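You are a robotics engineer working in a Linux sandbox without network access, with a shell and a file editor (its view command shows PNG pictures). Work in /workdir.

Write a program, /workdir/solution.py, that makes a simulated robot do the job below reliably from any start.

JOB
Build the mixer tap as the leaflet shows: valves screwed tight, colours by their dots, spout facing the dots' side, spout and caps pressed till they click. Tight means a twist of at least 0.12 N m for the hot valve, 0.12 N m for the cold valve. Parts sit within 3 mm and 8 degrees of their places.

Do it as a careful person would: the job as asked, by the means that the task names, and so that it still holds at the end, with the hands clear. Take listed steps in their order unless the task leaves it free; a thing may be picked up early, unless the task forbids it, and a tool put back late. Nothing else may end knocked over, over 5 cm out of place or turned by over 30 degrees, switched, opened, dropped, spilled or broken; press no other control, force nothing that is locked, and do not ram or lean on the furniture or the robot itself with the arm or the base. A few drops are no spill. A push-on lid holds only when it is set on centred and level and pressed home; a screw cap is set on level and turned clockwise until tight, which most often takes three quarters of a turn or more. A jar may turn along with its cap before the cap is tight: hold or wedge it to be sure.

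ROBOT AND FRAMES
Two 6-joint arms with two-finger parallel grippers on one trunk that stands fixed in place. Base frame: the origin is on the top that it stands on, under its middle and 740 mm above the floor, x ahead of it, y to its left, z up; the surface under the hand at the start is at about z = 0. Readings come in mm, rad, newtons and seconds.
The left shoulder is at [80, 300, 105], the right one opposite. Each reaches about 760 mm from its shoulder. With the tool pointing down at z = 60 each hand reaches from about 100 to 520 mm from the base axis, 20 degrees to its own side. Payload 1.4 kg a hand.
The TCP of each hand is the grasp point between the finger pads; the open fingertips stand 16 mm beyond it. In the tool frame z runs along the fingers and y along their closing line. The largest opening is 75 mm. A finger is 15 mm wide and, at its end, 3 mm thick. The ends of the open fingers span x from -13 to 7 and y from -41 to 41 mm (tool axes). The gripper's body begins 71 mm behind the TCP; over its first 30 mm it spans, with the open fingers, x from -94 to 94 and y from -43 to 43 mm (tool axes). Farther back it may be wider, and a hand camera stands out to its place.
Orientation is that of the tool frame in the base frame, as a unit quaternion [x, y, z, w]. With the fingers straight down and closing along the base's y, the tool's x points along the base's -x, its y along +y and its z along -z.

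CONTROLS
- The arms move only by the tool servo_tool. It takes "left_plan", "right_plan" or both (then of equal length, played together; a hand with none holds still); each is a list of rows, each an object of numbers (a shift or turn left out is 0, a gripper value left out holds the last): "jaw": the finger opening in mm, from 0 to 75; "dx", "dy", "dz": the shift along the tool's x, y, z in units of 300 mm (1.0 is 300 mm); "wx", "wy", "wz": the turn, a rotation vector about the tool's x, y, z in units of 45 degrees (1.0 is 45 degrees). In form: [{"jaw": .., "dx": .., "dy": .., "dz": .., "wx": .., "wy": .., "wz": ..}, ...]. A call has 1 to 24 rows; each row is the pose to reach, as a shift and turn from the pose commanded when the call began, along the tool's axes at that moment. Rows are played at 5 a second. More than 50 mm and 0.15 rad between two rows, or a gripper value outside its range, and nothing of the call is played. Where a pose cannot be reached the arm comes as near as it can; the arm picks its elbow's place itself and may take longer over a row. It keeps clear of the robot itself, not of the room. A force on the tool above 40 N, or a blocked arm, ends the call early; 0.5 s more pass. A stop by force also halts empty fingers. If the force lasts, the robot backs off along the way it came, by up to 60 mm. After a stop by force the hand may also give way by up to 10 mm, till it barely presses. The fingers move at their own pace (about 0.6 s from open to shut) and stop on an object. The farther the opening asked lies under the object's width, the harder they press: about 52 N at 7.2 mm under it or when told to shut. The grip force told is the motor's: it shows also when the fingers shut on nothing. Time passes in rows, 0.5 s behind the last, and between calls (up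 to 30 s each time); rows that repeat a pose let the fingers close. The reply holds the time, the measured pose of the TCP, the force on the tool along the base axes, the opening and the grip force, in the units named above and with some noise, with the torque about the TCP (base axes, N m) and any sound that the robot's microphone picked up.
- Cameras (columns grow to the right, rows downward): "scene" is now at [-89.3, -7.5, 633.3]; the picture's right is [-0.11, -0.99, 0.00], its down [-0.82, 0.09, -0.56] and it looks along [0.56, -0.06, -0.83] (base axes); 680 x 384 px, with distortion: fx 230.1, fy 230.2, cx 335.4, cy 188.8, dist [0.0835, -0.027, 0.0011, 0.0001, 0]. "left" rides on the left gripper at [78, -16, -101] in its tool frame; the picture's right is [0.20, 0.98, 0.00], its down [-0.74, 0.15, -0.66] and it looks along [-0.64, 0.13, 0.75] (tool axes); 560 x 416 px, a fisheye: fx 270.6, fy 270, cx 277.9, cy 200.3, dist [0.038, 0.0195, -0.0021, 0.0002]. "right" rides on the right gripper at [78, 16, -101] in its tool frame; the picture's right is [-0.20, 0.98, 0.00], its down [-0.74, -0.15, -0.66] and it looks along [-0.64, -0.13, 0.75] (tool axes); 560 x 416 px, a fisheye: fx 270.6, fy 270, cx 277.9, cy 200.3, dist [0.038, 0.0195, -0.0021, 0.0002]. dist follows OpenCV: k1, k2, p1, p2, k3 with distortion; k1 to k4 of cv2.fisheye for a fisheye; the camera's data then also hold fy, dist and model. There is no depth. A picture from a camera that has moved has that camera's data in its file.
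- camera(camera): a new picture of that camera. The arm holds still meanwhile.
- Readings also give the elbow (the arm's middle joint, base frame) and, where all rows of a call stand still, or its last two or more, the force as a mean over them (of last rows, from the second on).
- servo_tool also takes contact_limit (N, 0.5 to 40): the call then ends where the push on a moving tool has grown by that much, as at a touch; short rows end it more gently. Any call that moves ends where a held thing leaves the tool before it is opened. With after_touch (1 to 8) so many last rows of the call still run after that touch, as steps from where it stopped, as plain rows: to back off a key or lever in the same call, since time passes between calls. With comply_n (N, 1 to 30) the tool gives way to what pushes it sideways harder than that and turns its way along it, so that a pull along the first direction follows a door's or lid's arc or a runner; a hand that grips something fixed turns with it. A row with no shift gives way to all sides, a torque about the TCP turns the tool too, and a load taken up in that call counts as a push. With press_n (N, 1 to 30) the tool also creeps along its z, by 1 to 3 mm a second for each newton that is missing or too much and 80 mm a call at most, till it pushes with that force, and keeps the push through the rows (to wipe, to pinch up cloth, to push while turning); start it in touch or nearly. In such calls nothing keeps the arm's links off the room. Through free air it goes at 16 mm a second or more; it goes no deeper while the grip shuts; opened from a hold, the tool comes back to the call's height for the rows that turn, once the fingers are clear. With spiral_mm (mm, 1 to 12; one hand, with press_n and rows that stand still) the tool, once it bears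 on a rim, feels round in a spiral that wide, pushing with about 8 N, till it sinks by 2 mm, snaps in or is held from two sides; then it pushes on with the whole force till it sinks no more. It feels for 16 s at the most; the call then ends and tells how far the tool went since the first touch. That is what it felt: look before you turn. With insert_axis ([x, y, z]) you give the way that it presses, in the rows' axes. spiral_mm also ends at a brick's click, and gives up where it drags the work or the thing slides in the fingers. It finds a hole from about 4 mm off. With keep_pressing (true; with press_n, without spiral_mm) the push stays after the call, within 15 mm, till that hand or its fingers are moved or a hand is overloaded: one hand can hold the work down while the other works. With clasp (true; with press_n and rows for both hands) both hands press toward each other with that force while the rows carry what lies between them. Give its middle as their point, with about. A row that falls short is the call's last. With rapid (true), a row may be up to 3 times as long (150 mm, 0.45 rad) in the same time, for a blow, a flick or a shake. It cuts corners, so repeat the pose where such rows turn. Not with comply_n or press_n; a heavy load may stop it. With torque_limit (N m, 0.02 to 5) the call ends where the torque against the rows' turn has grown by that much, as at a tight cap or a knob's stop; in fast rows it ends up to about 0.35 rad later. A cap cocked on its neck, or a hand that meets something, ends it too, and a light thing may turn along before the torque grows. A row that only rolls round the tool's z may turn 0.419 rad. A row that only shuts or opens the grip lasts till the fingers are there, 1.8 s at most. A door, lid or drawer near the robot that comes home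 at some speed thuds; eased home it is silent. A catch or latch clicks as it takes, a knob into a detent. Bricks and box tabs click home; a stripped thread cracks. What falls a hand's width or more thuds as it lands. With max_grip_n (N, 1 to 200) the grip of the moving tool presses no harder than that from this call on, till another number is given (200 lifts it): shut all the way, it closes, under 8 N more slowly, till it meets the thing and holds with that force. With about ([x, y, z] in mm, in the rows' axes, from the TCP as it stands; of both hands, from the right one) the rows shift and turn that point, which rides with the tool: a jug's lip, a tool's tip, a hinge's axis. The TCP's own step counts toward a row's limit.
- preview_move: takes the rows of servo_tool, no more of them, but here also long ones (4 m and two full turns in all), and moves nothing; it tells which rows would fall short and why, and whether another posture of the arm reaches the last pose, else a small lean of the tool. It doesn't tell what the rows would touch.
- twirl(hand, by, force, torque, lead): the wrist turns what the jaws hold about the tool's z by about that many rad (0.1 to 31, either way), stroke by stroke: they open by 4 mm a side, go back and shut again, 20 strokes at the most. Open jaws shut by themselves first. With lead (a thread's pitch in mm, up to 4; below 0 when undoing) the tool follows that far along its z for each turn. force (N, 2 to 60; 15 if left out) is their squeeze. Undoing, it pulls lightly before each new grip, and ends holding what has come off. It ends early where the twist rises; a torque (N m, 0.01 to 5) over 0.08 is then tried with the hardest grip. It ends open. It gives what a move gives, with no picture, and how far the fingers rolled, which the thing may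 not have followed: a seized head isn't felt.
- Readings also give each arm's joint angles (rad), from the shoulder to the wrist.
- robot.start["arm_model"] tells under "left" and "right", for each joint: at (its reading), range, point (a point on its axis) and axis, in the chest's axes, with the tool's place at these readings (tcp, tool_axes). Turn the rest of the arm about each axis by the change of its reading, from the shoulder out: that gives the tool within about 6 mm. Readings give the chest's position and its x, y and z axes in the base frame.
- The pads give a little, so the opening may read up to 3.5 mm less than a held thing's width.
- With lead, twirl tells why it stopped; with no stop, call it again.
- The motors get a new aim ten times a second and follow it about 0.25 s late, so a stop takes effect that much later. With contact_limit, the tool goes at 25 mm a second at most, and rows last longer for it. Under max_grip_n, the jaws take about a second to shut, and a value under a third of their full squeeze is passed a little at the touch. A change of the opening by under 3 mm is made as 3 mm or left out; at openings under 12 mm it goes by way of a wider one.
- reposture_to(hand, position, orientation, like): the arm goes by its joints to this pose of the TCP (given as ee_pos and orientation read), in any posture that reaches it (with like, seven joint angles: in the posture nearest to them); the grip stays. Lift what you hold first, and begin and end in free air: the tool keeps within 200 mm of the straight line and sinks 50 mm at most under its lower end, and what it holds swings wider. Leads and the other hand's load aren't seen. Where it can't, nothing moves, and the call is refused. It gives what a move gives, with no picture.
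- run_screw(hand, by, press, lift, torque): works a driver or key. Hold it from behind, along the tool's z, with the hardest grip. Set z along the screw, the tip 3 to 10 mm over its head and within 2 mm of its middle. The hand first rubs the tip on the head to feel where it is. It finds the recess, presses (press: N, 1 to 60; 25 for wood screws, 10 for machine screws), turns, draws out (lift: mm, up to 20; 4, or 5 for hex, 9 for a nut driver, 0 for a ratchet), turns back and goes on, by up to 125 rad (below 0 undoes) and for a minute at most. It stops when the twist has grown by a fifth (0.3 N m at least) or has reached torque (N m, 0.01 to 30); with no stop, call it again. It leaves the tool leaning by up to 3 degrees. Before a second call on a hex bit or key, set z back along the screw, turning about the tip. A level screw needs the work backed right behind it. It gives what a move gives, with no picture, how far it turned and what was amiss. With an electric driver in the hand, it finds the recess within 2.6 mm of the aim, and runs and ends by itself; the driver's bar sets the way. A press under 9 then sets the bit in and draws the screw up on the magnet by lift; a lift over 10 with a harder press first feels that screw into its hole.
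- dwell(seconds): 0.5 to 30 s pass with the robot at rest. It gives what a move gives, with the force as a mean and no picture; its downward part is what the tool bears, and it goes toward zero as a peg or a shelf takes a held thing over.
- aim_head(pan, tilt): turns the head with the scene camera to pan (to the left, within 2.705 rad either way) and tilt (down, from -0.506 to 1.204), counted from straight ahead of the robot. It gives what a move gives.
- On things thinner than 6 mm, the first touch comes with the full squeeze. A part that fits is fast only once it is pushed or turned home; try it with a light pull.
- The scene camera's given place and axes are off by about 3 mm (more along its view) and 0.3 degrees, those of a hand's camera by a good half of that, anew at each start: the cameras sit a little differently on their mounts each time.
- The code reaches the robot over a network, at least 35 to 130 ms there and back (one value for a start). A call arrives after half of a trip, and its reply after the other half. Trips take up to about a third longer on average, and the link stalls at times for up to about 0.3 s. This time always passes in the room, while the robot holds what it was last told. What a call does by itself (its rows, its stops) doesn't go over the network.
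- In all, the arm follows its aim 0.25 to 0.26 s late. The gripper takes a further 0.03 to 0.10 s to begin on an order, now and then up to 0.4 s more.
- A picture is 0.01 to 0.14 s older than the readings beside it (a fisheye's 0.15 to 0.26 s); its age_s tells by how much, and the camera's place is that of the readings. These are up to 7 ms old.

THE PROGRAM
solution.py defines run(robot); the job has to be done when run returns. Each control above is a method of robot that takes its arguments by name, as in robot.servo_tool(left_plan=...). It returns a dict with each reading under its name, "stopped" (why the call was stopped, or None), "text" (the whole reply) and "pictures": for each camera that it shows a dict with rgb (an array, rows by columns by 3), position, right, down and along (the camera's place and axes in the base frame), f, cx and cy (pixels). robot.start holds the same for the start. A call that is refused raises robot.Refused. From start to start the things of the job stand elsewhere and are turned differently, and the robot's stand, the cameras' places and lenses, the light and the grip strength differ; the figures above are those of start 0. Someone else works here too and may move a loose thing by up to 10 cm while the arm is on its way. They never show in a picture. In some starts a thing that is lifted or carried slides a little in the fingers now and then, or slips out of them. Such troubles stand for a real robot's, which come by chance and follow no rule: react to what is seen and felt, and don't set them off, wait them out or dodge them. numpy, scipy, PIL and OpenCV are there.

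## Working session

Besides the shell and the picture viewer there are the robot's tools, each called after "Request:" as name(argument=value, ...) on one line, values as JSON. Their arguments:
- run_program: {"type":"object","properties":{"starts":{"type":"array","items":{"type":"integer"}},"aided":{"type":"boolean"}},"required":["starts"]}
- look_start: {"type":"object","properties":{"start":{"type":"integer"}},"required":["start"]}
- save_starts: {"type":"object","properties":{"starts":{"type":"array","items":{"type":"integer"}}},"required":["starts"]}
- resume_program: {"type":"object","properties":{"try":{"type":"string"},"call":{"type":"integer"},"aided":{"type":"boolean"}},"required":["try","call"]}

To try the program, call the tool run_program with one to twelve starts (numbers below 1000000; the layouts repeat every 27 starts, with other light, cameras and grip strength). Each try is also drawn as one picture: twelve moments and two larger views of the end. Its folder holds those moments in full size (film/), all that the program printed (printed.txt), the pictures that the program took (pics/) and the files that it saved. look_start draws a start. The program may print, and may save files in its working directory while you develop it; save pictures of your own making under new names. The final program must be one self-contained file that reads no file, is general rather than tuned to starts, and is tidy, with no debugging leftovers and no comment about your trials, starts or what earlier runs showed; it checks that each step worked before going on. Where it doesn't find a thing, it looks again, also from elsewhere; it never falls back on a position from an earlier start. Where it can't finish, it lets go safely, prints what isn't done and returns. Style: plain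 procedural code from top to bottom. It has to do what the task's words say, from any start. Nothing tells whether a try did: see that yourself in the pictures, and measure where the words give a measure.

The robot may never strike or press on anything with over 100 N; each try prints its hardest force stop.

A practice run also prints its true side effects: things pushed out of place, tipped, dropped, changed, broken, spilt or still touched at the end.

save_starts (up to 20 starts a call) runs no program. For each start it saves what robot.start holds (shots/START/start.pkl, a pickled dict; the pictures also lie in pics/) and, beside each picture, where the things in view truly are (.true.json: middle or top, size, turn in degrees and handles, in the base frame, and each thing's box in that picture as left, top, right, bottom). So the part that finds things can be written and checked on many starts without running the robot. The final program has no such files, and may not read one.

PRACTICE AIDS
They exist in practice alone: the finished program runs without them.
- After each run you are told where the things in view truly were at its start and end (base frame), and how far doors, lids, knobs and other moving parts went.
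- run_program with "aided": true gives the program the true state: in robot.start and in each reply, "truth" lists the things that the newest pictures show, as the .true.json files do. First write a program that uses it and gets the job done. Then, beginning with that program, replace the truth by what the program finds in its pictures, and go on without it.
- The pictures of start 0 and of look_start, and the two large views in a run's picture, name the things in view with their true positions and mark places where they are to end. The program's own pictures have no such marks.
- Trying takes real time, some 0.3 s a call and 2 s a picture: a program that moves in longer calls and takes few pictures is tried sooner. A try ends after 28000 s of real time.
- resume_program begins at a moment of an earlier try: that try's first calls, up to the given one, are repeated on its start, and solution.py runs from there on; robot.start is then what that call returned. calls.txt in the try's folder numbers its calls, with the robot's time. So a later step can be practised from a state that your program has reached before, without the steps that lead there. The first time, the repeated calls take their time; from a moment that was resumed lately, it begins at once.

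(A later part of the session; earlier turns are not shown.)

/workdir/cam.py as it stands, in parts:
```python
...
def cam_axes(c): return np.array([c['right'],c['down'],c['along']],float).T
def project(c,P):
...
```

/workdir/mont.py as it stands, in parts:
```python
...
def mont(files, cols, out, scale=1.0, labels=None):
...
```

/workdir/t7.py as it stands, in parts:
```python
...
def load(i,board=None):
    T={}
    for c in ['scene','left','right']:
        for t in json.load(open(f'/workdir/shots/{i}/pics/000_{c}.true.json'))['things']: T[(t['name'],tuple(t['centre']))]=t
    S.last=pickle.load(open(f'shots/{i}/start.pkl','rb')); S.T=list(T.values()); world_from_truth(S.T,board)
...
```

```bash
cd /workdir && ls -la && cat kin.py cam.py dev.py
```

```text
total 128
drwxr-xr-x  7 agent agent  4096 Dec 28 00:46 .
drwxr-xr-x 22 root  root   4096 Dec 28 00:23 ..
-rw-r--r--  1 agent agent  1384 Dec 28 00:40 T22.pkl
-rw-r--r--  1 agent agent  1857 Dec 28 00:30 cam.py
-rw-r--r--  1 agent agent  3028 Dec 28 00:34 dev.py
-rw-r--r--  1 agent agent  2434 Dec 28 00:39 dev2.py
-rw-r--r--  1 agent agent  2165 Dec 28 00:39 e1.py
-rw-r--r--  1 agent agent  1351 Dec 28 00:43 e2.py
-rw-r--r--  1 agent agent   863 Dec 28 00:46 e3.py
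-rw-r--r--  1 agent agent  1636 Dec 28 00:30 kin.py
-rw-r--r--  1 agent agent   459 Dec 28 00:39 last.py
-rw-r--r--  1 agent agent  1801 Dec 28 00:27 lib0.py
-rw-r--r--  1 agent agent   782 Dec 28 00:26 mont.py
drwxr-xr-x  2 agent agent  4096 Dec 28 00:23 pics
-rw-r--r--  1 agent agent  6261 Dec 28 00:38 plan0.py
drwxr-xr-x 11 agent agent  4096 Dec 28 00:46 runs
drwxr-xr-x 32 agent agent  4096 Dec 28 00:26 shots
-rw-r--r--  1 agent agent 16079 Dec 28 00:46 solution.py
drwxr-xr-x  3 agent agent  4096 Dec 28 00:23 start0
-rw-r--r--  1 agent agent   597 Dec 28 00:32 t1.py
-rw-r--r--  1 agent agent  1047 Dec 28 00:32 t2.py
-rw-r--r--  1 agent agent  2619 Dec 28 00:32 t3.py
-rw-r--r--  1 agent agent  1543 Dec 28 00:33 t4.py
-rw-r--r--  1 agent agent   663 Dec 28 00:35 t5.py
-rw-r--r--  1 agent agent   861 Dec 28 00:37 t6.py
-rw-r--r--  1 agent agent  1086 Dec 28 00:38 t7.py
drwxr-xr-x  2 agent agent  4096 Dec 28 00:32 v
import numpy as np
from scipy.spatial.transform import Rotation as Rot
SIDE={'left':1.0,'right':-1.0}
Q_LO=np.array([-2.583,-1.536,0.035,-1.536,0.035,-2.059]); Q_HI=np.array([3.019,2.059,3.054,1.536,3.107,2.059])
UPPER,FORE,FORE_BEND,WRIST,HAND,CRANK=264.0,252.24,0.2402,73.9,166.4,43.8
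DOWN=np.diag([-1.,1,-1])
def rot(axis,a):
    a=np.asarray(a,float); c,s=np.cos(a),np.sin(a); R=np.zeros(a.shape+(3,3))
    i,j=(axis+1)%3,(axis+2)%3
    R[...,axis,axis]=1; R[...,i,i]=c; R[...,j,j]=c; R[...,i,j]=-s; R[...,j,i]=s
    return R
def fk(h,q):
    s=SIDE[h]; q=np.asarray(q,float)
    R1=rot(2,-s*q[...,0]); sh=np.array([60,300*s,105.])+20*R1[...,0]
    el=sh+UPPER*(R1@rot(1,q[...,1]))[...,2]
    wr=el+FORE*(R1@rot(1,q[...,1]+q[...,2]-FORE_BEND))[...,2]
    R4=R1@rot(1,q[...,1]+q[...,2]+q[...,3]); c=wr+WRIST*R4[...,2]
    R=R4@rot(0,-s*(q[...,4]-np.pi/2))@rot(2,-s*q[...,5])
    return c+HAND*R[...,2]+CRANK*R[...,0],R,(sh,el,wr,c)
def ik(h,p,R):
    s=SIDE[h]; c=p-HAND*R[...,2]-CRANK*R[...,0]-np.array([60,300*s,105.])
    az=np.arctan2(c[...,1],c[...,0]); M=rot(2,-az)@R
    pitch=np.arctan2(M[...,0,2],M[...,2,2])%(2*np.pi)
    side=-np.arcsin(np.clip(M[...,1,2],-1,1)); roll=np.arctan2(M[...,1,0],M[...,1,1])
    r=np.hypot(c[...,0],c[...,1])-20-WRIST*np.sin(pitch); z=c[...,2]-WRIST*np.cos(pitch)
    ce=(r*r+z*z-UPPER**2-FORE**2)/(2*UPPER*FORE); e=np.arccos(np.clip(ce,-1,1))
    q1=np.arctan2(r,z)-np.arctan2(FORE*np.sin(e),UPPER+FORE*np.cos(e)); q2=e+FORE_BEND
    q=np.stack([-s*az,q1,q2,pitch-q1-q2,np.pi/2-s*side,-s*roll],-1)
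    room=np.minimum(np.minimum(q-Q_LO,Q_HI-q).min(-1),np.where(ce>1,1-ce,e))
    return q,room
import numpy as np, cv2
def cam_axes(c): return np.array([c['right'],c['down'],c['along']],float).T
def project(c,P):
    P=np.asarray(P,float); x,y,z=P[...,0],P[...,1],P[...,2]; k=c['dist']
    if c['model']=='fisheye':
        r=np.hypot(x,y)+1e-9; t=np.arctan2(r,z); t2=np.minimum(t,1.5)**2
        s=t*(1+t2*(k[0]+t2*(k[1]+t2*(k[2]+t2*k[3]))))/r; u,v=x*s,y*s
    else:
        z=np.maximum(z,1e-3); x,y=x/z,y/z; r2=np.minimum(x*x+y*y,4); s=1+r2*(k[0]+r2*(k[1]+r2*k[4]))
        u=x*s+2*k[2]*x*y+k[3]*(r2+2*x*x); v=y*s+k[2]*(r2+2*y*y)+2*k[3]*x*y
    return np.stack([c['cx']+c['f']*u,c['cy']+c['fy']*v],-1)
def rays(c,uv):
    uv=np.asarray(uv,float); u=(uv[...,0]-c['cx'])/c['f']; v=(uv[...,1]-c['cy'])/c['fy']; k=c['dist']
    if c['model']=='fisheye':
        d=np.hypot(u,v)+1e-9; t=d.copy()
        for _ in range(12):
            t2=t*t; t=0.5*t+0.5*d/(1+t2*(k[0]+t2*(k[1]+t2*(k[2]+t2*k[3]))))
        return np.stack([u/d*np.sin(t),v/d*np.sin(t),np.cos(t)],-1)
    x,y=u.copy(),v.copy()
    for _ in range(12):
        r2=x*x+y*y; s=1+r2*(k[0]+r2*(k[1]+r2*k[4]))
        x,y=(u-2*k[2]*x*y-k[3]*(r2+2*x*x))/s,(v-k[2]*(r2+2*y*y)-2*k[3]*x*y)/s
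    d=np.stack([x,y,np.ones_like(x)],-1); return d/np.linalg.norm(d,axis=-1,keepdims=True)
def onplane(c,uv,z,pos=None,R=None):
    pos=np.array(c['position']) if pos is None else pos; R=cam_axes(c) if R is None else R
    d=rays(c,uv)@R.T; return pos+d*((z-pos[2])/d[...,2])[...,None]
def rectify(c,x0,y0,yaw,w,h,z,res,pos=None,R=None):
    pos=np.array(c['position']) if pos is None else pos; R=cam_axes(c) if R is None else R
    a,b=np.meshgrid(np.arange(-w/2,w/2,res),-np.arange(-h/2,h/2,res)); cs,sn=np.cos(yaw),np.sin(yaw)
    P=np.stack([x0+cs*a-sn*b,y0+sn*a+cs*b,np.full_like(a,z)],-1)
    m=project(c,(P-pos)@R).astype(np.float32)
    return cv2.remap(c['rgb'],m[...,0],m[...,1],cv2.INTER_CUBIC)
import time, pickle
np.set_printoptions(precision=2, suppress=True, linewidth=160)
def ori(yaw,pitch=0): return rot(2,np.radians(yaw))@rot(1,-np.radians(pitch))@DOWN
class S: pass
def init(robot):
    S.r=robot; S.last=robot.start; S.log=[]; S.shots=[]
def pose(h,r=None):
    r=r or S.last
    return np.array(r[h+'_ee_pos'],float),Rot.from_quat(r[h+'_orientation']).as_matrix()
def call(name,**k):
    r=getattr(S.r,name)(**k)
    if 'left_ee_pos' in r: S.last=r
    S.log.append((name,k,r))
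    for l in r['text'].split('\n'):
        if not l.startswith(('t:','left_','right_','chest','head','taken','stops so','left joints','right joints','truth')): print('   >>',l[:300])
    return r
def snap(h,tag=''):
    r=call('camera',camera=h); c=dict(r['pictures'][h]); c.update(hand=h,tag=tag,truth=r.get('truth'),read={k:v for k,v in S.last.items() if k not in('truth','pictures','text')})
    S.shots.append(c); return c
def row(d,w,jaw=None):
    o=dict(dx=d[0]/300,dy=d[1]/300,dz=d[2]/300,wx=w[0]/(np.pi/4),wy=w[1]/(np.pi/4),wz=w[2]/(np.pi/4))
    if jaw is not None: o['jaw']=jaw
    return {k:float(v) for k,v in o.items()}
def play(h,poses,jaw=None,hold=0,**k):
    poses=list(poses)+[poses[-1]]*hold
    while poses:
        p0,R0=pose(h)
        rows=[row(R0.T@(p-p0),Rot.from_matrix(R0.T@R).as_rotvec(),jaw) for p,R in poses[:24]]; poses=poses[24:]
        r=call('servo_tool',**{h+'_plan':rows},**k)
        if r['stopped']: break
    return r
def line(h,p,R=None,jaw=None,step=35,hold=0,**k):
    p0,R0=pose(h); p=np.array(p,float); R=R0 if R is None else R; w=Rot.from_matrix(R0.T@R).as_rotvec()
    n=max(1,int(np.ceil(max(np.linalg.norm(p-p0)/step,np.linalg.norm(w)/0.12))))
    return play(h,[(p0+(p-p0)*i/n,R0@Rot.from_rotvec(w*i/n).as_matrix()) for i in range(1,n+1)],jaw,hold,**k)
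def jmove(h,p,R,jaw=None,hold=2,**k):
    q1,room=ik(h,np.array(p,float),R)
    if room<0.01: print('unreachable',p,q1); return None
    q0=ik(h,*pose(h))[0]
    for n in range(1,200):
        P,Rs,_=fk(h,q0+np.linspace(0,1,n+1)[:,None]*(q1-q0))
        if np.linalg.norm(np.diff(P,axis=0),axis=1).max()<40 and Rot.from_matrix(Rs[:-1].transpose(0,2,1)@Rs[1:]).magnitude().max()<0.13: break
    return play(h,list(zip(P[1:],Rs[1:])),jaw,hold,**k)
def save(n='log.pkl'): pickle.dump((S.log,S.shots),open(n,'wb'))
def show(h,tag=''):
    r=S.last; print(tag,'t',r['t'],'p',r[h+'_ee_pos'],'F',r[h+'_ft_force'],'M',r[h+'_moment'],'w',r[h+'_grip_width'],r[h+'_finger_force'])
def look_from(h,campos,tgt,tag='',up=0.3):
    s=SIDE[h]; cp=np.array([78,-16*s,-101.]); al=np.array([-.64,.13*s,.75]); dn=np.array([-.74,.15*s,-.66])
    d=al-up*dn; d/=np.linalg.norm(d); v=np.array(tgt,float)-campos; v/=np.linalg.norm(v)
    R0=Rot.align_vectors([v],[d])[0].as_matrix()
    Rs=Rot.from_rotvec(np.linspace(-np.pi,np.pi,72)[:,None]*v).as_matrix()@R0; ps=campos-Rs@cp
    q,room=ik(h,ps,Rs); sc=np.where(room>.03,-np.abs(q[:,5]),-9); k=sc.argmax()
    if sc[k]==-9: print('no view',campos); return
    jmove(h,ps[k],Rs[k]); return snap(h,tag)
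```

```bash
cd /workdir && cat plan0.py dev2.py e1.py e2.py e3.py t3.py
```

```text
def solid(centre, half, R=np.eye(3), radius=0.0):
    return np.asarray(centre, float), np.asarray(half, float), np.asarray(R, float), float(radius)
def unit(v):
    v=np.asarray(v,float); return v/np.linalg.norm(v,axis=-1,keepdims=True)
def frame_along(z):
    z=unit(z); x=unit(np.cross([0,1,0] if abs(z[1])<0.9 else [1,0,0],z)); return np.c_[x,np.cross(z,x),z]
def rod(a,b,r):
    a,b=np.asarray(a,float),np.asarray(b,float)
    return solid((a+b)/2,[0,0,np.linalg.norm(b-a)/2],frame_along(b-a),r)
def solid_distance(s,P):
    c,h,R,r=s; q=np.abs((P-c)@R)-h
    flat=np.hypot(np.maximum(q[...,0],0),np.maximum(q[...,1],0))+np.minimum(np.maximum(q[...,0],q[...,1]),0)-r
    return np.hypot(np.maximum(flat,0),np.maximum(q[...,2],0))+np.minimum(np.maximum(flat,q[...,2]),0)
def finger_balls():
    out=[]
    for z,r,back,n in [(14.5,1.5,-11,4),(9,2,-18,5),(2,2.5,-25,5),(-6,3.5,-33,5),(-15,5,-42,4),(-26,7,-54,4),(-38,10,-74,4),(-52,14,-99,4)]:
        out+=[(x,r,z,r) for x in np.linspace(5-r,back+r,n)]
    return np.array(out)
FINGER=finger_balls()
def tool_balls(h,jaw):
    s=SIDE[h]
    f=FINGER+[0,jaw/2,0,0]
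    body=[(x,y,-72,12) for x in (-90,-65,-37,-9) for y in(-39,-13,13,39)]+[(-44,0,z,31) for z in(-100,-125,-150,-175)]+[(-86,0,-95,18)]
    body+=[(85,-17*s,-105,18)]+[(85-d,-17*s*(1-d/130),-105-d*.15,7) for d in(22,36,50,64,78,92)]
    return np.vstack([f,f*[1,-1,1,1],body])
def arm_balls(h,q):
    p,R,(sh,el,wr,c)=fk(h,q); along=unit(c-wr); side=rot(2,-SIDE[h]*q[...,0])[...,1]; out=np.cross(along,side)
    bend=unit(el-sh); fore=(rot(2,-SIDE[h]*q[...,0])@rot(1,q[...,1]+q[...,2]))[...,2]; knee=wr-245*fore
    B=[(sh+t*(el-sh),36) for t in(.2,.4,.6,.8,1)]+[(knee+t*(wr-knee),34) for t in(0,.2,.4,.6,.8)]+[(wr,42),(wr+35*along,34),(c+55*out,34),(c+78*out,34)]
    return p,R,np.stack([b[0] for b in B],-2),np.array([b[1] for b in B],float)
POST=[rod([0,0,0],[0,0,35],50),rod([0,0,0],[0,0,110],38),rod([-3,0,100],[-180,0,640],22)]
def mount(h): return [rod([60,300*SIDE[h],0],[60,300*SIDE[h],135],48),solid([60,300*SIDE[h],2],[36,100,2])]
def clearance(h,q,jaw,solids,load=None,slack=0.02,floor=True):
    q=np.atleast_2d(q); p,R,A,ar=arm_balls(h,q)
    tb=tool_balls(h,jaw)
    if load is not None: tb=np.vstack([tb,load])
    T=p[:,None]+tb[:,:3]@R.transpose(0,2,1); tr=tb[:,3]+slack*np.linalg.norm(tb[:,:3],axis=1)
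    P=np.concatenate([T,A],1); r=np.r_[tr,ar+3]
    d=P[...,2]-r if floor else np.full(P.shape[:2],200.)
    lo,hi=P.min(1)-80,P.max(1)+80
    for s in solids:
        ext=np.abs(s[2])@(s[1]+[s[3],s[3],0]); k=np.nonzero(((lo<s[0]+ext)&(hi>s[0]-ext)).all(1))[0]
        if len(k): d[k]=np.minimum(d[k],solid_distance(s,P[k])-r)
    n=len(tb)
    for s in mount(h): d[:,:n]=np.minimum(d[:,:n],solid_distance(s,T)-tr)
    k=2*len(FINGER); own=np.linalg.norm(T[:,k:,None]-A[:,None,:8],axis=-1)-tr[k:,None]-ar[:8]
    return np.minimum(d.min(1),own.min((1,2)))
def arm_solids(h,q,jaw):
    p,R,A,ar=arm_balls(h,q)
    return mount(h)+[rod(A[0],A[4],40),rod(A[5],A[10],42),rod(A[10],A[13],45),solid(p+R@[-46,0,-90],[54,jaw/2+32,106],R),rod(p+R@[0,0,-115],p+R@[104,-17*SIDE[h],-105],22)]+[solid(a,[0,0,40],radius=40) for a in A[[4,5,10,13]]]
REACH=np.array([600,550,450,260,200,130.])
def joint_line(a,b,step=12):
    n=int(np.ceil(np.abs((b-a)*REACH).sum()*.6/step))+1
    return a+np.linspace(0,1,n+1)[:,None]*(b-a)
def plan_path(h,q0,q1,jaw,solids,load=None,margin=14,slack=.02,rng=np.random.default_rng(0)):
    ends=np.array([q0,q1]); c=clearance(h,ends,jaw,solids,load,slack)
    def free(Q):
        gap=np.linalg.norm((Q[:,None]-ends)*REACH,axis=-1)
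        need=np.minimum(margin,(c-1.5+.12*gap).min(1))
        return clearance(h,Q,jaw,solids,load,slack)>=need
    def edge(a,b): return free(joint_line(a,b)).all()
    if edge(q0,q1): return [q0,q1]
    lo,hi=np.maximum(Q_LO+.05,ends.min(0)-.9),np.minimum(Q_HI-.05,ends.max(0)+.9)
    trees=[([q0],[-1]),([q1],[-1])]
    def grow(tree,goal,limit):
        i=np.argmin(np.linalg.norm((np.array(tree[0])-goal)*REACH,axis=1)); Q=joint_line(tree[0][i],goal)
        ok=free(Q[:limit]); n=len(ok) if ok.all() else np.argmin(ok)-1
        if n<2: return False,None
        tree[0].append(Q[n-1]); tree[1].append(i); return n==len(Q),Q[n-1]
    for it in range(600):
        a,b=trees[it%2],trees[1-it%2]
        goal=rng.uniform(lo,hi) if it%3 else np.clip(a[0][rng.integers(len(a[0]))]+rng.normal(0,.2,6),lo,hi)
        _,new=grow(a,goal,25)
        if new is None or not grow(b,new,999)[0]: continue
        halves=[]
        for nodes,parent in trees:
            i,chain=len(nodes)-1,[]
            while i>=0: chain.append(nodes[i]); i=parent[i]
            halves.append(chain)
        path=halves[0][::-1]+halves[1][1:]
        for _ in range(40):
            if len(path)<3: break
            i,j=np.sort(rng.choice(len(path)-1,2,replace=False)); u=path[i]+rng.random()*(path[i+1]-path[i]); v=path[j]+rng.random()*(path[j+1]-path[j])
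            if edge(u,v): path=path[:i+1]+[u,v]+path[j+1:]
        short=[path[0]]; i=0
        while i<len(path)-1:
            i=next((j for j in range(len(path)-1,i+1,-1) if edge(path[i],path[j])),i+1); short.append(path[i])
        return short
    return None
def path_poses(h,path):
    out=[]
    for a,b in zip(path[:-1],path[1:]):
        for n in range(1,300):
            P,Rs,_=fk(h,a+np.linspace(0,1,n+1)[:,None]*(b-a))
            if np.linalg.norm(np.diff(P,axis=0),axis=1).max()<40 and Rot.from_matrix(Rs[:-1].transpose(0,2,1)@Rs[1:]).magnitude().max()<0.125: break
        out+=list(zip(P[1:],Rs[1:]))+[(P[-1],Rs[-1])]
    return out
def board_solids(o,B):
    return [solid(o+[0,0,7.5],[135,55,7.5],B),solid(o+[0,0,25],[100,26,11],B)]+[rod(o+B@[x,0,30],o+B@[x,0,61.5],19) for x in(-75,0,75)]
def leaflet_solids(o,B):
    return [solid(o+B@[0,-29+9,133-4],[210,10,150],B@rot(0,-.468)),solid(o+B@[0,50,100],[210,47,100],B)]
def spout_solids(o,B):
    pts=[[0,47,20]]+[[0,47*np.cos(a),112+47*np.sin(a)] for a in np.linspace(0,np.pi,7)]+[[0,-47,82]]
    pts=o+np.array(pts)@B.T
    return [rod(a,b,11) for a,b in zip(pts[:-1],pts[1:])]+[rod(o+B@[0,47,20],o+B@[0,47,43],16)]
def stand_solids(o,B):
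    return [solid(o+B@[0,47,13],[30,30,13],B),solid(o+B@[0,-20,3.5],[20,42,3.5],B),rod(o+B@[0,-47,0],o+B@[0,-47,82],8)]
def rzd(a): return rot(2,np.radians(a))
def world_from_truth(T,board=None):
    W={}; sp=[t for t in T if t['name']=='spout'][0]; B=rzd(sp['yaw']); o=np.array(sp['centre'])*[1,1,0]
    W['spout']=spout_solids(o+B@[0,-2.5,0],B); W['stand']=stand_solids(o+B@[0,-2.5,0],B)
    b=o-B@[200,105,0]
    if board is not None: b=np.array([board[0],board[1],0.]); S.B=rzd(board[2])
    else: S.B=B
    S.b=b; W['board']=board_solids(b,S.B); W['block']=[solid(b+B@[-238,76,20],[70,28,20],B)]
    W['wall']=[solid(b+B@[0,580,400],[2000,100,600],B)]; W['post']=POST
    for i,t in enumerate(T):
        c=np.array(t['centre'])
        if t['name']=='tap leaflet': W['leaflet']=leaflet_solids(c*[1,1,0],rzd(t['yaw']))
        elif 'valve' in t['name'] and 'cover' not in t['name']:
            a=(rzd(t['yaw'])@rot(1,np.radians(t['tilt'])))[:,2]; W[t['name']]=[rod(c-35*a,c,12),rod(c,c+35*a,6)]
        elif t['name']!='spout': W[t['name']+str(i)]=[rod(c*[1,1,0],c*[1,1,2],t['size'][0]/2)]
    S.W=W
def qof(h): return np.delete(S.last[h+'_joint angles'],2)
def obst(h,skip=()):
    o='left' if h=='right' else 'right'
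    return [s for k,v in S.W.items() if k not in skip for s in v]+arm_solids(o,qof(o),S.last[o+'_grip_width'])
def goq(h,q,jaw=None,load=None,skip=(),slack=.02):
    t=time.process_time(); path=plan_path(h,qof(h),np.array(q,float),max(jaw or 0,S.last[h+'_grip_width']),obst(h,skip),load,slack=slack)
    if path is None: print('NO PATH',q); return None
    return play(h,path_poses(h,path),jaw,1)
def go(h,p,R,**k):
    q,room=ik(h,np.array(p,float),R)
    if room<0.01: print('unreachable',p,q); return None
    return goq(h,q,**k)
def settle(h,p,R,n=2):
    for _ in range(n): line(h,p,R,hold=2)
PARK=np.array([0,-.9,1.7,1.0,1.57,0])
def tr(name,r=None,near=None):
    T=[t for t in (r or S.log[-1][2]).get('truth',[]) if t['name']==name]
    if near is not None: T.sort(key=lambda t:np.linalg.norm(np.array(t['centre'][:2])-near[:2]))
    if not T: return None
    t=T[0]; return np.array(t['centre']),(rzd(t['yaw'])@rot(1,np.radians(t['tilt'])))[:,2],t
def ptr(name,near=None):
    t=tr(name,near=near); print('   truth',name,t and (t[2]['centre'],t[2]['yaw'],t[2]['tilt']))
def low_grasp(G,R,gap=1.5,gx=-3):
    low=min((R@[x,0,16])[2] for x in(-12,6)); gz=(G[2]-gap+low-R[2,0]*gx)/R[2,2]
    return G-R@[gx,0,gz]
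def grip(h,jaw=0,**k):
    r=call('servo_tool',**{h+'_plan':[dict(jaw=jaw)]*3},**k); show(h,'grip'); return r
def plan_valve(h,name,sock,verbose=False):
    c,a,_=tr(name,dict(truth=S.T)); e=-a; yaw=np.degrees(np.arctan2(e[1],e[0])); out=[]
    for th in (45,42,38,-25,-30):
        R=ori(yaw if th>0 else yaw+180,th); G=c+a*(29-35); p=low_grasp(G,R); q,room=ik(h,p,R)
        cl=clearance(h,q,38,obst(h,[name]),slack=0)[0]
        if verbose: print(th,p,room,cl)
        if room<.03 or cl<0: continue
        o=R.T@(c-35*a-p); ax=R.T@a
        R0=Rot.align_vectors([[0,0,1]],[a])[0].as_matrix()@R
        for y in range(0,360,10):
            R1=rzd(y)@R0; P=sock+np.array([[0,0,20],[0,0,-7]])-R1@o; q1,rm=ik(h,P,np.array([R1,R1])); c1=clearance(h,q1,24,obst(h,[name]),slack=0.02).min()
            if rm.min()>.05:
                if verbose: print('   ',y,(R1[:,2]*-1).round(2),rm.min().round(2),c1.round(1))
                out.append((min(c1,4)+min(rm.min(),.3)*5+abs(th)/10,p,R,R1,o))
    return max(out,key=lambda o:o[0])
def run(robot):
    init(robot); S.T=robot.start['truth']; world_from_truth(S.T); h='left'; N='hot valve'
    goq('right',PARK)
    sock=S.b+S.B@[-75,0,61]
    _,p,R,R1,o=plan_valve(h,N,sock)
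    go(h,p+[0,0,45],R,jaw=42); snap(h,'pre'); line(h,p+[0,0,10],R,hold=2); snap(h,'pre2'); line(h,p-[0,0,10],R,step=3,contact_limit=6); show(h,'touch'); print(p); snap(h,'at')
    line(h,pose(h)[0]+[0,0,2],R,hold=1); show(h)
    grip(h,0,max_grip_n=30); ptr(N); line(h,p+[0,0,60],R); snap(h,'held'); show(h); ptr(N)
    c,a,_=tr(N); pp,RR=pose(h); print('in hand',RR.T@(c-35*a-pp),RR.T@a,'planned',o,R1.T@[0,0,1])
    del S.W[N]; load=np.array([[*(o+s*R1[2]),r] for s,r in[(8,10),(25,13),(45,7),(64,6)]])
    P=sock-R1@o
    go(h,P+[0,0,20],R1,load=load); settle(h,P+[0,0,12],R1); snap(h,'above'); show(h); ptr(N); print('want',sock+[0,0,47])
    for dz in (12,4):
        c,a,_=tr(N); pp,RR=pose(h); dR=Rot.align_vectors([[0,0,1]],[a])[0].as_matrix(); R1=dR@RR
        P=sock+dR@(pp-(c-35*a)); settle(h,P+[0,0,4],R1); snap(h,'above'); ptr(N)
    for z in (0,-3,-6,-9):
        line(h,P+[0,0,z],R1,hold=1); show(h,z); ptr(N)
    snap(h,'in')
    grip(h,40); snap(h,'released'); ptr(N)
    line(h,pose(h)[0]-R1[:,2]*50); snap(h,'back'); ptr(N)
    save()
def best_R(h,p,jaw,skip=(),pitches=(0,),yaws=range(-180,180,10),load=None,lift=25):
    out=[]
    for pt in pitches:
        for y in yaws:
            R=ori(y,pt); q,room=ik(h,np.array([p,p+[0,0,lift]]),np.array([R,R]))
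            if room.min()>.03: out.append((min(clearance(h,q,jaw,obst(h,skip),load).min(),8)-abs(q[0,5])*3,y,pt))
    print(max(out)); return ori(*max(out)[1:])
def run(robot):
    init(robot); h='left'; N='hot valve'
    S.last=call('dwell',seconds=.5)
    T=pickle.load(open('/workdir/T22.pkl','rb')); world_from_truth([t for t in T if t['name']!=N])
    c=np.array([378,166,82.]); S.W[N]=[rod(c-[0,0,20],c+[0,0,35],6)]
    c0=np.array([378,165,86.]); at=lambda y,dz=0:(c0+[0,0,dz]+ori(y)[:,0]*3,ori(y))
    go(h,*at(30,45),jaw=45); settle(h,*at(30)); snap(h,'at'); show(h)
    for k in range(10):
        grip(h,0,max_grip_n=25)
        for y0 in (30,-10,-50):
            r=play(h,[at(y,-.4*k) for y in np.linspace(y0,y0-40,7)[1:]],hold=2,torque_limit=0.2); show(h,'turn'); print('    err',*[np.round(x,1) for x in (pose(h)[0]-at(y0-40,-.4*k)[0],np.degrees(Rot.from_matrix(pose(h)[1]@at(y0-40)[1].T).as_rotvec()))]); 
            if r['stopped']: break
        snap(h,'tw'); ptr(N)
        if r['stopped']: break
        grip(h,40); play(h,[at(y,-.4*k) for y in np.linspace(-90,30,19)[1:]],hold=2); show(h,'back')
    save()
def best_R(h,p,jaw,skip=(),pitches=(0,),yaws=range(-180,180,10),load=None,lift=25):
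    out=[]
    for pt in pitches:
        for y in yaws:
            R=ori(y,pt); q,room=ik(h,np.array([p,p+[0,0,lift]]),np.array([R,R]))
            if room.min()>.03: out.append((min(clearance(h,q,jaw,obst(h,skip),load).min(),8)-abs(q[0,5])*3,y,pt))
    print(max(out)); return ori(*max(out)[1:])
def run(robot):
    init(robot); h='left'; N='hot valve'
    S.last=call('dwell',seconds=.5); R0=pose(h)[1]
    grip(h,0,max_grip_n=50)
    for k in range(30):
        r=call('servo_tool',left_plan=[row([0,0,0],[0,0,np.radians(2 if k<14 else 4)])]*5,about=[-3,0,0])
        print(k,'turned',np.degrees(Rot.from_matrix(R0.T@pose(h)[1]).as_rotvec())[2].round(1),r['left_moment'],r['left_grip_width'],r['left_finger_force'],tr(N) and tr(N)[2]['yaw'])
    print(r['text'])
    save()
import pickle, numpy as np, cv2
from cam import *
from kin import *
from scipy.optimize import least_squares
from scipy.ndimage import map_coordinates
np.set_printoptions(precision=2,suppress=True,linewidth=170)
L,S=pickle.load(open('runs/005_start0/log.pkl','rb'))
names='hx hy zt dx dy dr sx sy sr px py zs ro ri rim zm'.split()
g=np.array([135,55,15,75,-42,10,123,43,4,75,0,57,19,10,10,57.])
def circ(x,y,z,r,n):
    a=np.arange(n)*2*np.pi/n; return np.c_[x+r*np.cos(a),y+r*np.sin(a),np.full(n,z)],np.c_[-np.sin(a),np.cos(a),0*a]
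def seg(a,b,n):
    a,b=np.array(a),np.array(b); t=(np.arange(n)+.5)[:,None]/n; return a+t*(b-a),np.tile((b-a)/np.linalg.norm(b-a),(n,1))
def model(g):
    hx,hy,zt,dx,dy,dr,sx,sy,sr,px,py,zs,ro,ri,rim,zm=g; E=[]
    E+=[seg([-hx,-hy,zt],[hx,-hy,zt],40),seg([-hx,hy,zt],[hx,hy,zt],40),seg([-hx,-hy,zt],[-hx,hy,zt],20),seg([hx,-hy,zt],[hx,hy,zt],20)]
    for s in(-1,1):
        E+=[circ(s*dx,dy,zt,dr,30),circ(s*sx,sy,zt,sr,12),circ(s*sx,-sy,zt,sr,12),circ(s*px,py,zs,ro,40),circ(s*px,py,zs,ri,30)]
    E+=[circ(0,py,zm,ro,40),circ(0,py,zm,rim,30)]
    return np.vstack([e[0] for e in E]),np.vstack([e[1] for e in E])
V=[S[i] for i in range(8)]
def unpack(x): return x[:16],x[16:19],x[19:].reshape(-1,6)
def proj(x,k,P):
    g,b,d=unpack(x); c=V[k]; W=P@rot(2,b[2]).T+[b[0],b[1],0]
    R=Rot.from_rotvec(d[k,3:]/200).as_matrix()@cam_axes(c); return project(c,(W-c['position']-d[k,:3])@R)
x=np.r_[g,366,147,np.radians(-135.5),np.zeros(48)]
for it,rng in enumerate([10,8,5,4,3,3,2,2]):
    obs=[]
    P,T=model(x[:16])
    for k,c in enumerate(V):
        u=proj(x,k,P); t=proj(x,k,P+T*.1)-u; n=np.c_[-t[:,1],t[:,0]]; n/=np.linalg.norm(n,axis=1)[:,None]
        s=np.arange(-rng,rng+.01,.25); q=u[:,None]+s[None,:,None]*n[:,None]
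        im=cv2.GaussianBlur(c['rgb'].astype(np.float32),(0,0),0.7)
        f=lambda q: cv2.remap(im,q[...,0].astype(np.float32),q[...,1].astype(np.float32),cv2.INTER_CUBIC)
        a,b=f(q+.5*n[:,None]),f(q-.5*n[:,None]); G=np.linalg.norm(a-b,axis=-1)
        j=G.argmax(1); ok=(j>0)&(j<len(s)-1)&(G.max(1)>8)&(np.minimum(f(q[:,:1]),f(q[:,-1:])).max((1,2))>40)
        obs.append((ok,u+s[j][:,None]*n,n))
    def res(x):
        P,_=model(x[:16]); r=[((proj(x,k,P)-o[1])*o[2]).sum(1)[o[0]] for k,o in enumerate(obs)]
        return np.r_[np.concatenate(r),x[19:]*.3]
    sol=least_squares(res,x,loss='cauchy',f_scale=max(.4,rng/5),x_scale=np.r_[np.ones(18),.005,np.ones(48)]); x=sol.x
print(dict(zip(names,x[:16].round(2).tolist())),x[16:18],np.degrees(x[18]),np.median(np.abs(sol.fun)))
d=x[19:].reshape(-1,6); print(np.c_[d[:,:3],np.degrees(d[:,3:]/200)])
```

```bash
cd /workdir && python3 -c "
import pickle
T=pickle.load(open('T22.pkl','rb'))
for t in T: print(t)
s=pickle.load(open('shots/22/start.pkl','rb'))
print(s.keys()); print(s['text'][:3000])
"; tail -5 runs/010_start22/calls.txt; ls runs runs/010_start22; cat last.py mont.py t7.py
```

```text
{'name': 'valve cover', 'centre': [639.0, 321.0, 13.0], 'size': [37.0, 37.0, 26.0], 'yaw': 62.0, 'tilt': 0, 'foot_top_z': [0.0, 26.0], 'box': [583, 246, 599, 261]}
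{'name': 'cross handle', 'centre': [468.0, 494.0, 9.0], 'size': [58.0, 58.0, 17.0], 'yaw': -2.0, 'tilt': 0, 'foot_top_z': [0.0, 17.0]}
{'name': 'valve cover', 'centre': [160.0, -34.0, 13.0], 'size': [37.0, 37.0, 26.0], 'yaw': 105.0, 'tilt': 0, 'foot_top_z': [0.0, 26.0], 'box': [533, -68, 555, -38]}
{'name': 'cross handle', 'centre': [354.0, -54.0, 9.0], 'size': [58.0, 58.0, 17.0], 'yaw': -161.0, 'tilt': 0, 'foot_top_z': [0.0, 17.0], 'box': [487, 109, 534, 158]}
{'name': 'hot valve', 'centre': [315.0, 275.0, 11.0], 'size': [25.0, 25.0, 70.0], 'yaw': 111.0, 'tilt': 98, 'foot_top_z': [-6.0, 28.0]}
{'name': 'index cap', 'centre': [69.0, -149.0, 6.0], 'size': [19.0, 19.0, 12.0], 'yaw': 7.0, 'tilt': 0, 'foot_top_z': [0.0, 13.0]}
{'name': 'cold valve', 'centre': [431.0, 318.0, 11.0], 'size': [25.0, 25.0, 70.0], 'yaw': 84.0, 'tilt': 98, 'foot_top_z': [-6.0, 28.0]}
{'name': 'index cap', 'centre': [611.0, 450.0, 6.0], 'size': [19.0, 19.0, 12.0], 'yaw': -106.0, 'tilt': 0, 'foot_top_z': [0.0, 13.0]}
{'name': 'spout', 'centre': [260.0, -104.0, 88.0], 'size': [32.0, 118.0, 161.0], 'yaw': -135.0, 'tilt': 0, 'foot_top_z': [7.0, 168.0], 'box': [452, 53, 607, 154]}
{'name': 'tap leaflet', 'centre': [593.0, -114.0, 133.0], 'size': [420.0, 193.0, 265.0], 'yaw': -131.0, 'tilt': 0, 'foot_top_z': [0.0, 265.0], 'box': [279, 159, 538, 478]}
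dict_keys(['stopped', 'text', 't', 'left_ee_pos', 'left_orientation', 'left_ft_force', 'left_moment', 'left_grip_width', 'left_finger_force', 'left_joint angles', 'left_elbow', 'right_ee_pos', 'right_orientation', 'right_ft_force', 'right_moment', 'right_grip_width', 'right_finger_force', 'right_joint angles', 'right_elbow', 'chest position', 'chest axes', 'head pan, tilt', 'pictures', 'arm_model'])
t: 0.0
left_ee_pos: [225.4, 610.8, 112.9]
left_orientation: [0.0, 1.0, 0.003, -0.001]
left_ft_force: [0.5, 1.3, -0.5]
left_moment: [-0.02, -0.02, 0.01]
left_grip_width: 74.9
left_finger_force: 0.1
left_joint angles: [-0.976, 0.394, 0.0, 1.398, 1.344, 1.576, -0.976]
left_elbow: [128.2, 400.9, 349.0]
right_ee_pos: [307.2, -297.9, 130.5]
right_orientation: [0.002, 1.0, 0.002, 0.0]
right_ft_force: [-0.9, 1.1, 0.2]
right_moment: [0.0, 0.02, 0.02]
right_grip_width: 74.9
right_finger_force: 0.0
right_joint angles: [0.005, 0.072, 0.0, 1.73, 1.34, 1.567, 0.009]
right_elbow: [98.9, -300.1, 367.9]
chest position: [-0.1, -0.0, 105.0]
chest axes: [[1.0, 0.0, 0.0], [0.0, 1.0, 0.0], [0.0, 0.0, 1.0]]
head pan, tilt: [0.274, 1.035]
98 172.2 s servo_tool
99 176.7 s servo_tool
100 178.9 s servo_tool
101 180.1 s servo_tool
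102 180.2 s camera
runs:
002_start1
004_start0
005_start0
006_start0
007_start0
008_start22
009_start22
010_start22
011_start22

runs/010_start22:
calls.txt
film
film.png
log.pkl
pics
printed.txt
solution.py
import sys,glob,pickle
from mont import mont
d=sorted(glob.glob('runs/*_start*'))[-1] if len(sys.argv)<2 or sys.argv[1]=='-' else glob.glob(f'runs/{sys.argv[1]}*')[0]
L,S=pickle.load(open(d+'/log.pkl','rb'))
I=[int(a) for a in sys.argv[2:]] or range(len(S))
crop=lambda im: im[::-1,::-1,::-1][70:390,100:480].copy() if im.shape[0]==416 else im[32:352,150:530,::-1].copy()
mont([crop(S[i]['rgb']) for i in I],4,'v/a.png',1.0,[f'{i} {S[i]["tag"]}' for i in I])
import sys, cv2, numpy as np
def mont(files, cols, out, scale=1.0, labels=None):
    ims=[cv2.imread(f) if isinstance(f,str) else f for f in files]
    ims=[cv2.resize(i,None,fx=scale,fy=scale,interpolation=cv2.INTER_CUBIC if scale>1 else cv2.INTER_AREA) for i in ims]
    h=max(i.shape[0] for i in ims); w=max(i.shape[1] for i in ims)
    rows=(len(ims)+cols-1)//cols
    M=np.zeros((rows*h,cols*w,3),np.uint8)
    for k,i in enumerate(ims):
        r,c=divmod(k,cols); M[r*h:r*h+i.shape[0],c*w:c*w+i.shape[1]]=i
        if labels: cv2.putText(M,str(labels[k]),(c*w+4,r*h+16),cv2.FONT_HERSHEY_SIMPLEX,0.55,(0,255,255),1)
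    cv2.imwrite(out,M)
if __name__=='__main__':
    mont(sys.argv[4:],int(sys.argv[1]),sys.argv[3],float(sys.argv[2]),[f.split('/')[-1] for f in sys.argv[4:]])
exec(open('kin.py').read()); exec(open('cam.py').read()); exec(open('dev.py').read()); exec(open('plan0.py').read()); exec(open('dev2.py').read())
import json
def load(i,board=None):
    T={}
    for c in ['scene','left','right']:
        for t in json.load(open(f'/workdir/shots/{i}/pics/000_{c}.true.json'))['things']: T[(t['name'],tuple(t['centre']))]=t
    S.last=pickle.load(open(f'shots/{i}/start.pkl','rb')); S.T=list(T.values()); world_from_truth(S.T,board)
if __name__=='__main__':
  from mont import mont
  ims=[]
  for i in range(27):
    load(i); c=S.last['pictures']['scene']
    out=[]
    for h in SIDE:
        t=time.time(); p=plan_path(h,qof(h),PARK,75,obst(h),slack=.05); out.append((h,clearance(h,[qof(h),PARK],75,obst(h)).round(),p and len(p),round(time.time()-t,1)))
    print(i,out)
    ims.append(rectify(c,*(S.b+S.B@[0,60,0])[:2],np.arctan2(S.B[1,0],S.B[0,0]),760,330,15,2.8)[:,:,::-1].copy())
    for x,y in [(-75,-41),(75,-41),(-275,76),(-201,76)]: cv2.drawMarker(ims[-1],(int((x+380)/2.8),int((225-y)/2.8)),(0,255,0),0,5)
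  mont(ims,5,'v/a.png',1,range(27))
```

View /workdir/start0/pics/000_scene.png

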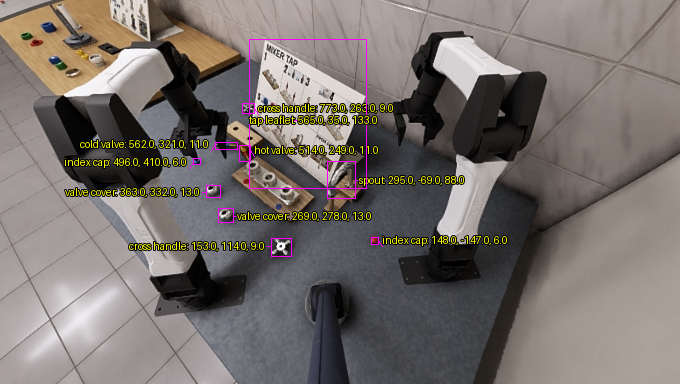

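```bash
cd /workdir && python3 -c "
import pickle
L,S=pickle.load(open('runs/005_start0/log.pkl','rb'))
print([(i,s['tag']) for i,s in enumerate(S)])
"; cat runs/010_start22/printed.txt | tail -12; python3 - <<'E'
import pickle,numpy as np,cv2
from cam import *
from mont import mont
L,S=pickle.load(open('/workdir/runs/005_start0/log.pkl','rb'))
ims=[];lab=[]
for i,s in enumerate(S):
    if i<8: continue
    best=None
    for t in s['truth']:
        if t['name'] in('valve cover','cross handle','index cap'):
            d=np.linalg.norm(np.array(t['centre'])-s['position'])
            if 'box' in t and (best is None or d<best[0]): best=(d,t)
    if best and best[0]<220:
        u=project(s,(np.array(best[1]['centre'])-s['position'])@cam_axes(s)).astype(int); r=int(40*270/best[0])
        im=cv2.getRectSubPix(s['rgb'],(2*r,2*r),tuple(map(float,u)))[::-1,::-1,::-1]
        ims.append(cv2.resize(im,(220,220),interpolation=cv2.INTER_CUBIC)); lab.append(i)
mont(ims,5,'v/a.png',1,lab)
E
```

```text
[(0, 'board'), (1, 'board'), (2, 'board'), (3, 'board'), (4, 'board'), (5, 'board'), (6, 'board'), (7, 'board'), (8, 'valves'), (9, 'cap'), (10, 'cap'), (11, 'cover'), (12, 'cover'), (13, 'handle'), (14, 'handle'), (15, 'handle'), (16, 'spout'), (17, 'spout'), (18, 'spout'), (19, 'spout'), (20, '')]
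turn t 168.2 p [373.9, 162.8, 81.7] F [5.7, -5.5, 0.5] M [-0.01, 0.17, 0.07] w 21.3 20.2
    err [-2.2 -4.5 -1.1] [-1.4  0.6  0.3]
turn t 170.7 p [374.0, 164.6, 82.1] F [0.6, -7.7, -0.5] M [0.02, -0.12, 0.23] w 21.3 22.3
    err [-4.  -3.4 -0.7] [-1.5  1.1  0.6]
   truth hot valve ([378.0, 166.0, 77.0], 118.0, 0)
grip t 172.2 p [376.8, 179.2, 85.8] F [-0.4, 0.1, -1.2] M [-0.05, 0.01, 0.03] w 40.2 0.2
back t 176.7 p [374.8, 165.3, 83.1] F [3.7, -1.4, 1.2] M [0.07, 0.0, -0.04] w 40.2 0.1
grip t 178.9 p [377.3, 161.4, 83.3] F [4.2, -1.4, 0.7] M [-0.17, 0.04, 0.0] w 21.7 21.7
   >> stopped in row 3 (left hand): the torque grew by the amount asked; the commanded pose is now the measured one
turn t 180.1 p [376.9, 159.9, 82.8] F [2.8, -1.7, 1.8] M [-0.06, 0.07, 0.01] w 21.7 22.7
    err [ 1.9 -5.6  0.4] [-0.7 -0.1 30.3]
   truth hot valve ([378.0, 166.0, 77.0], 109.0, 0)Traceback (most recent call last):
  File "<stdin>", line 9, in <module>
TypeError: 'NoneType' object is not iterable
```

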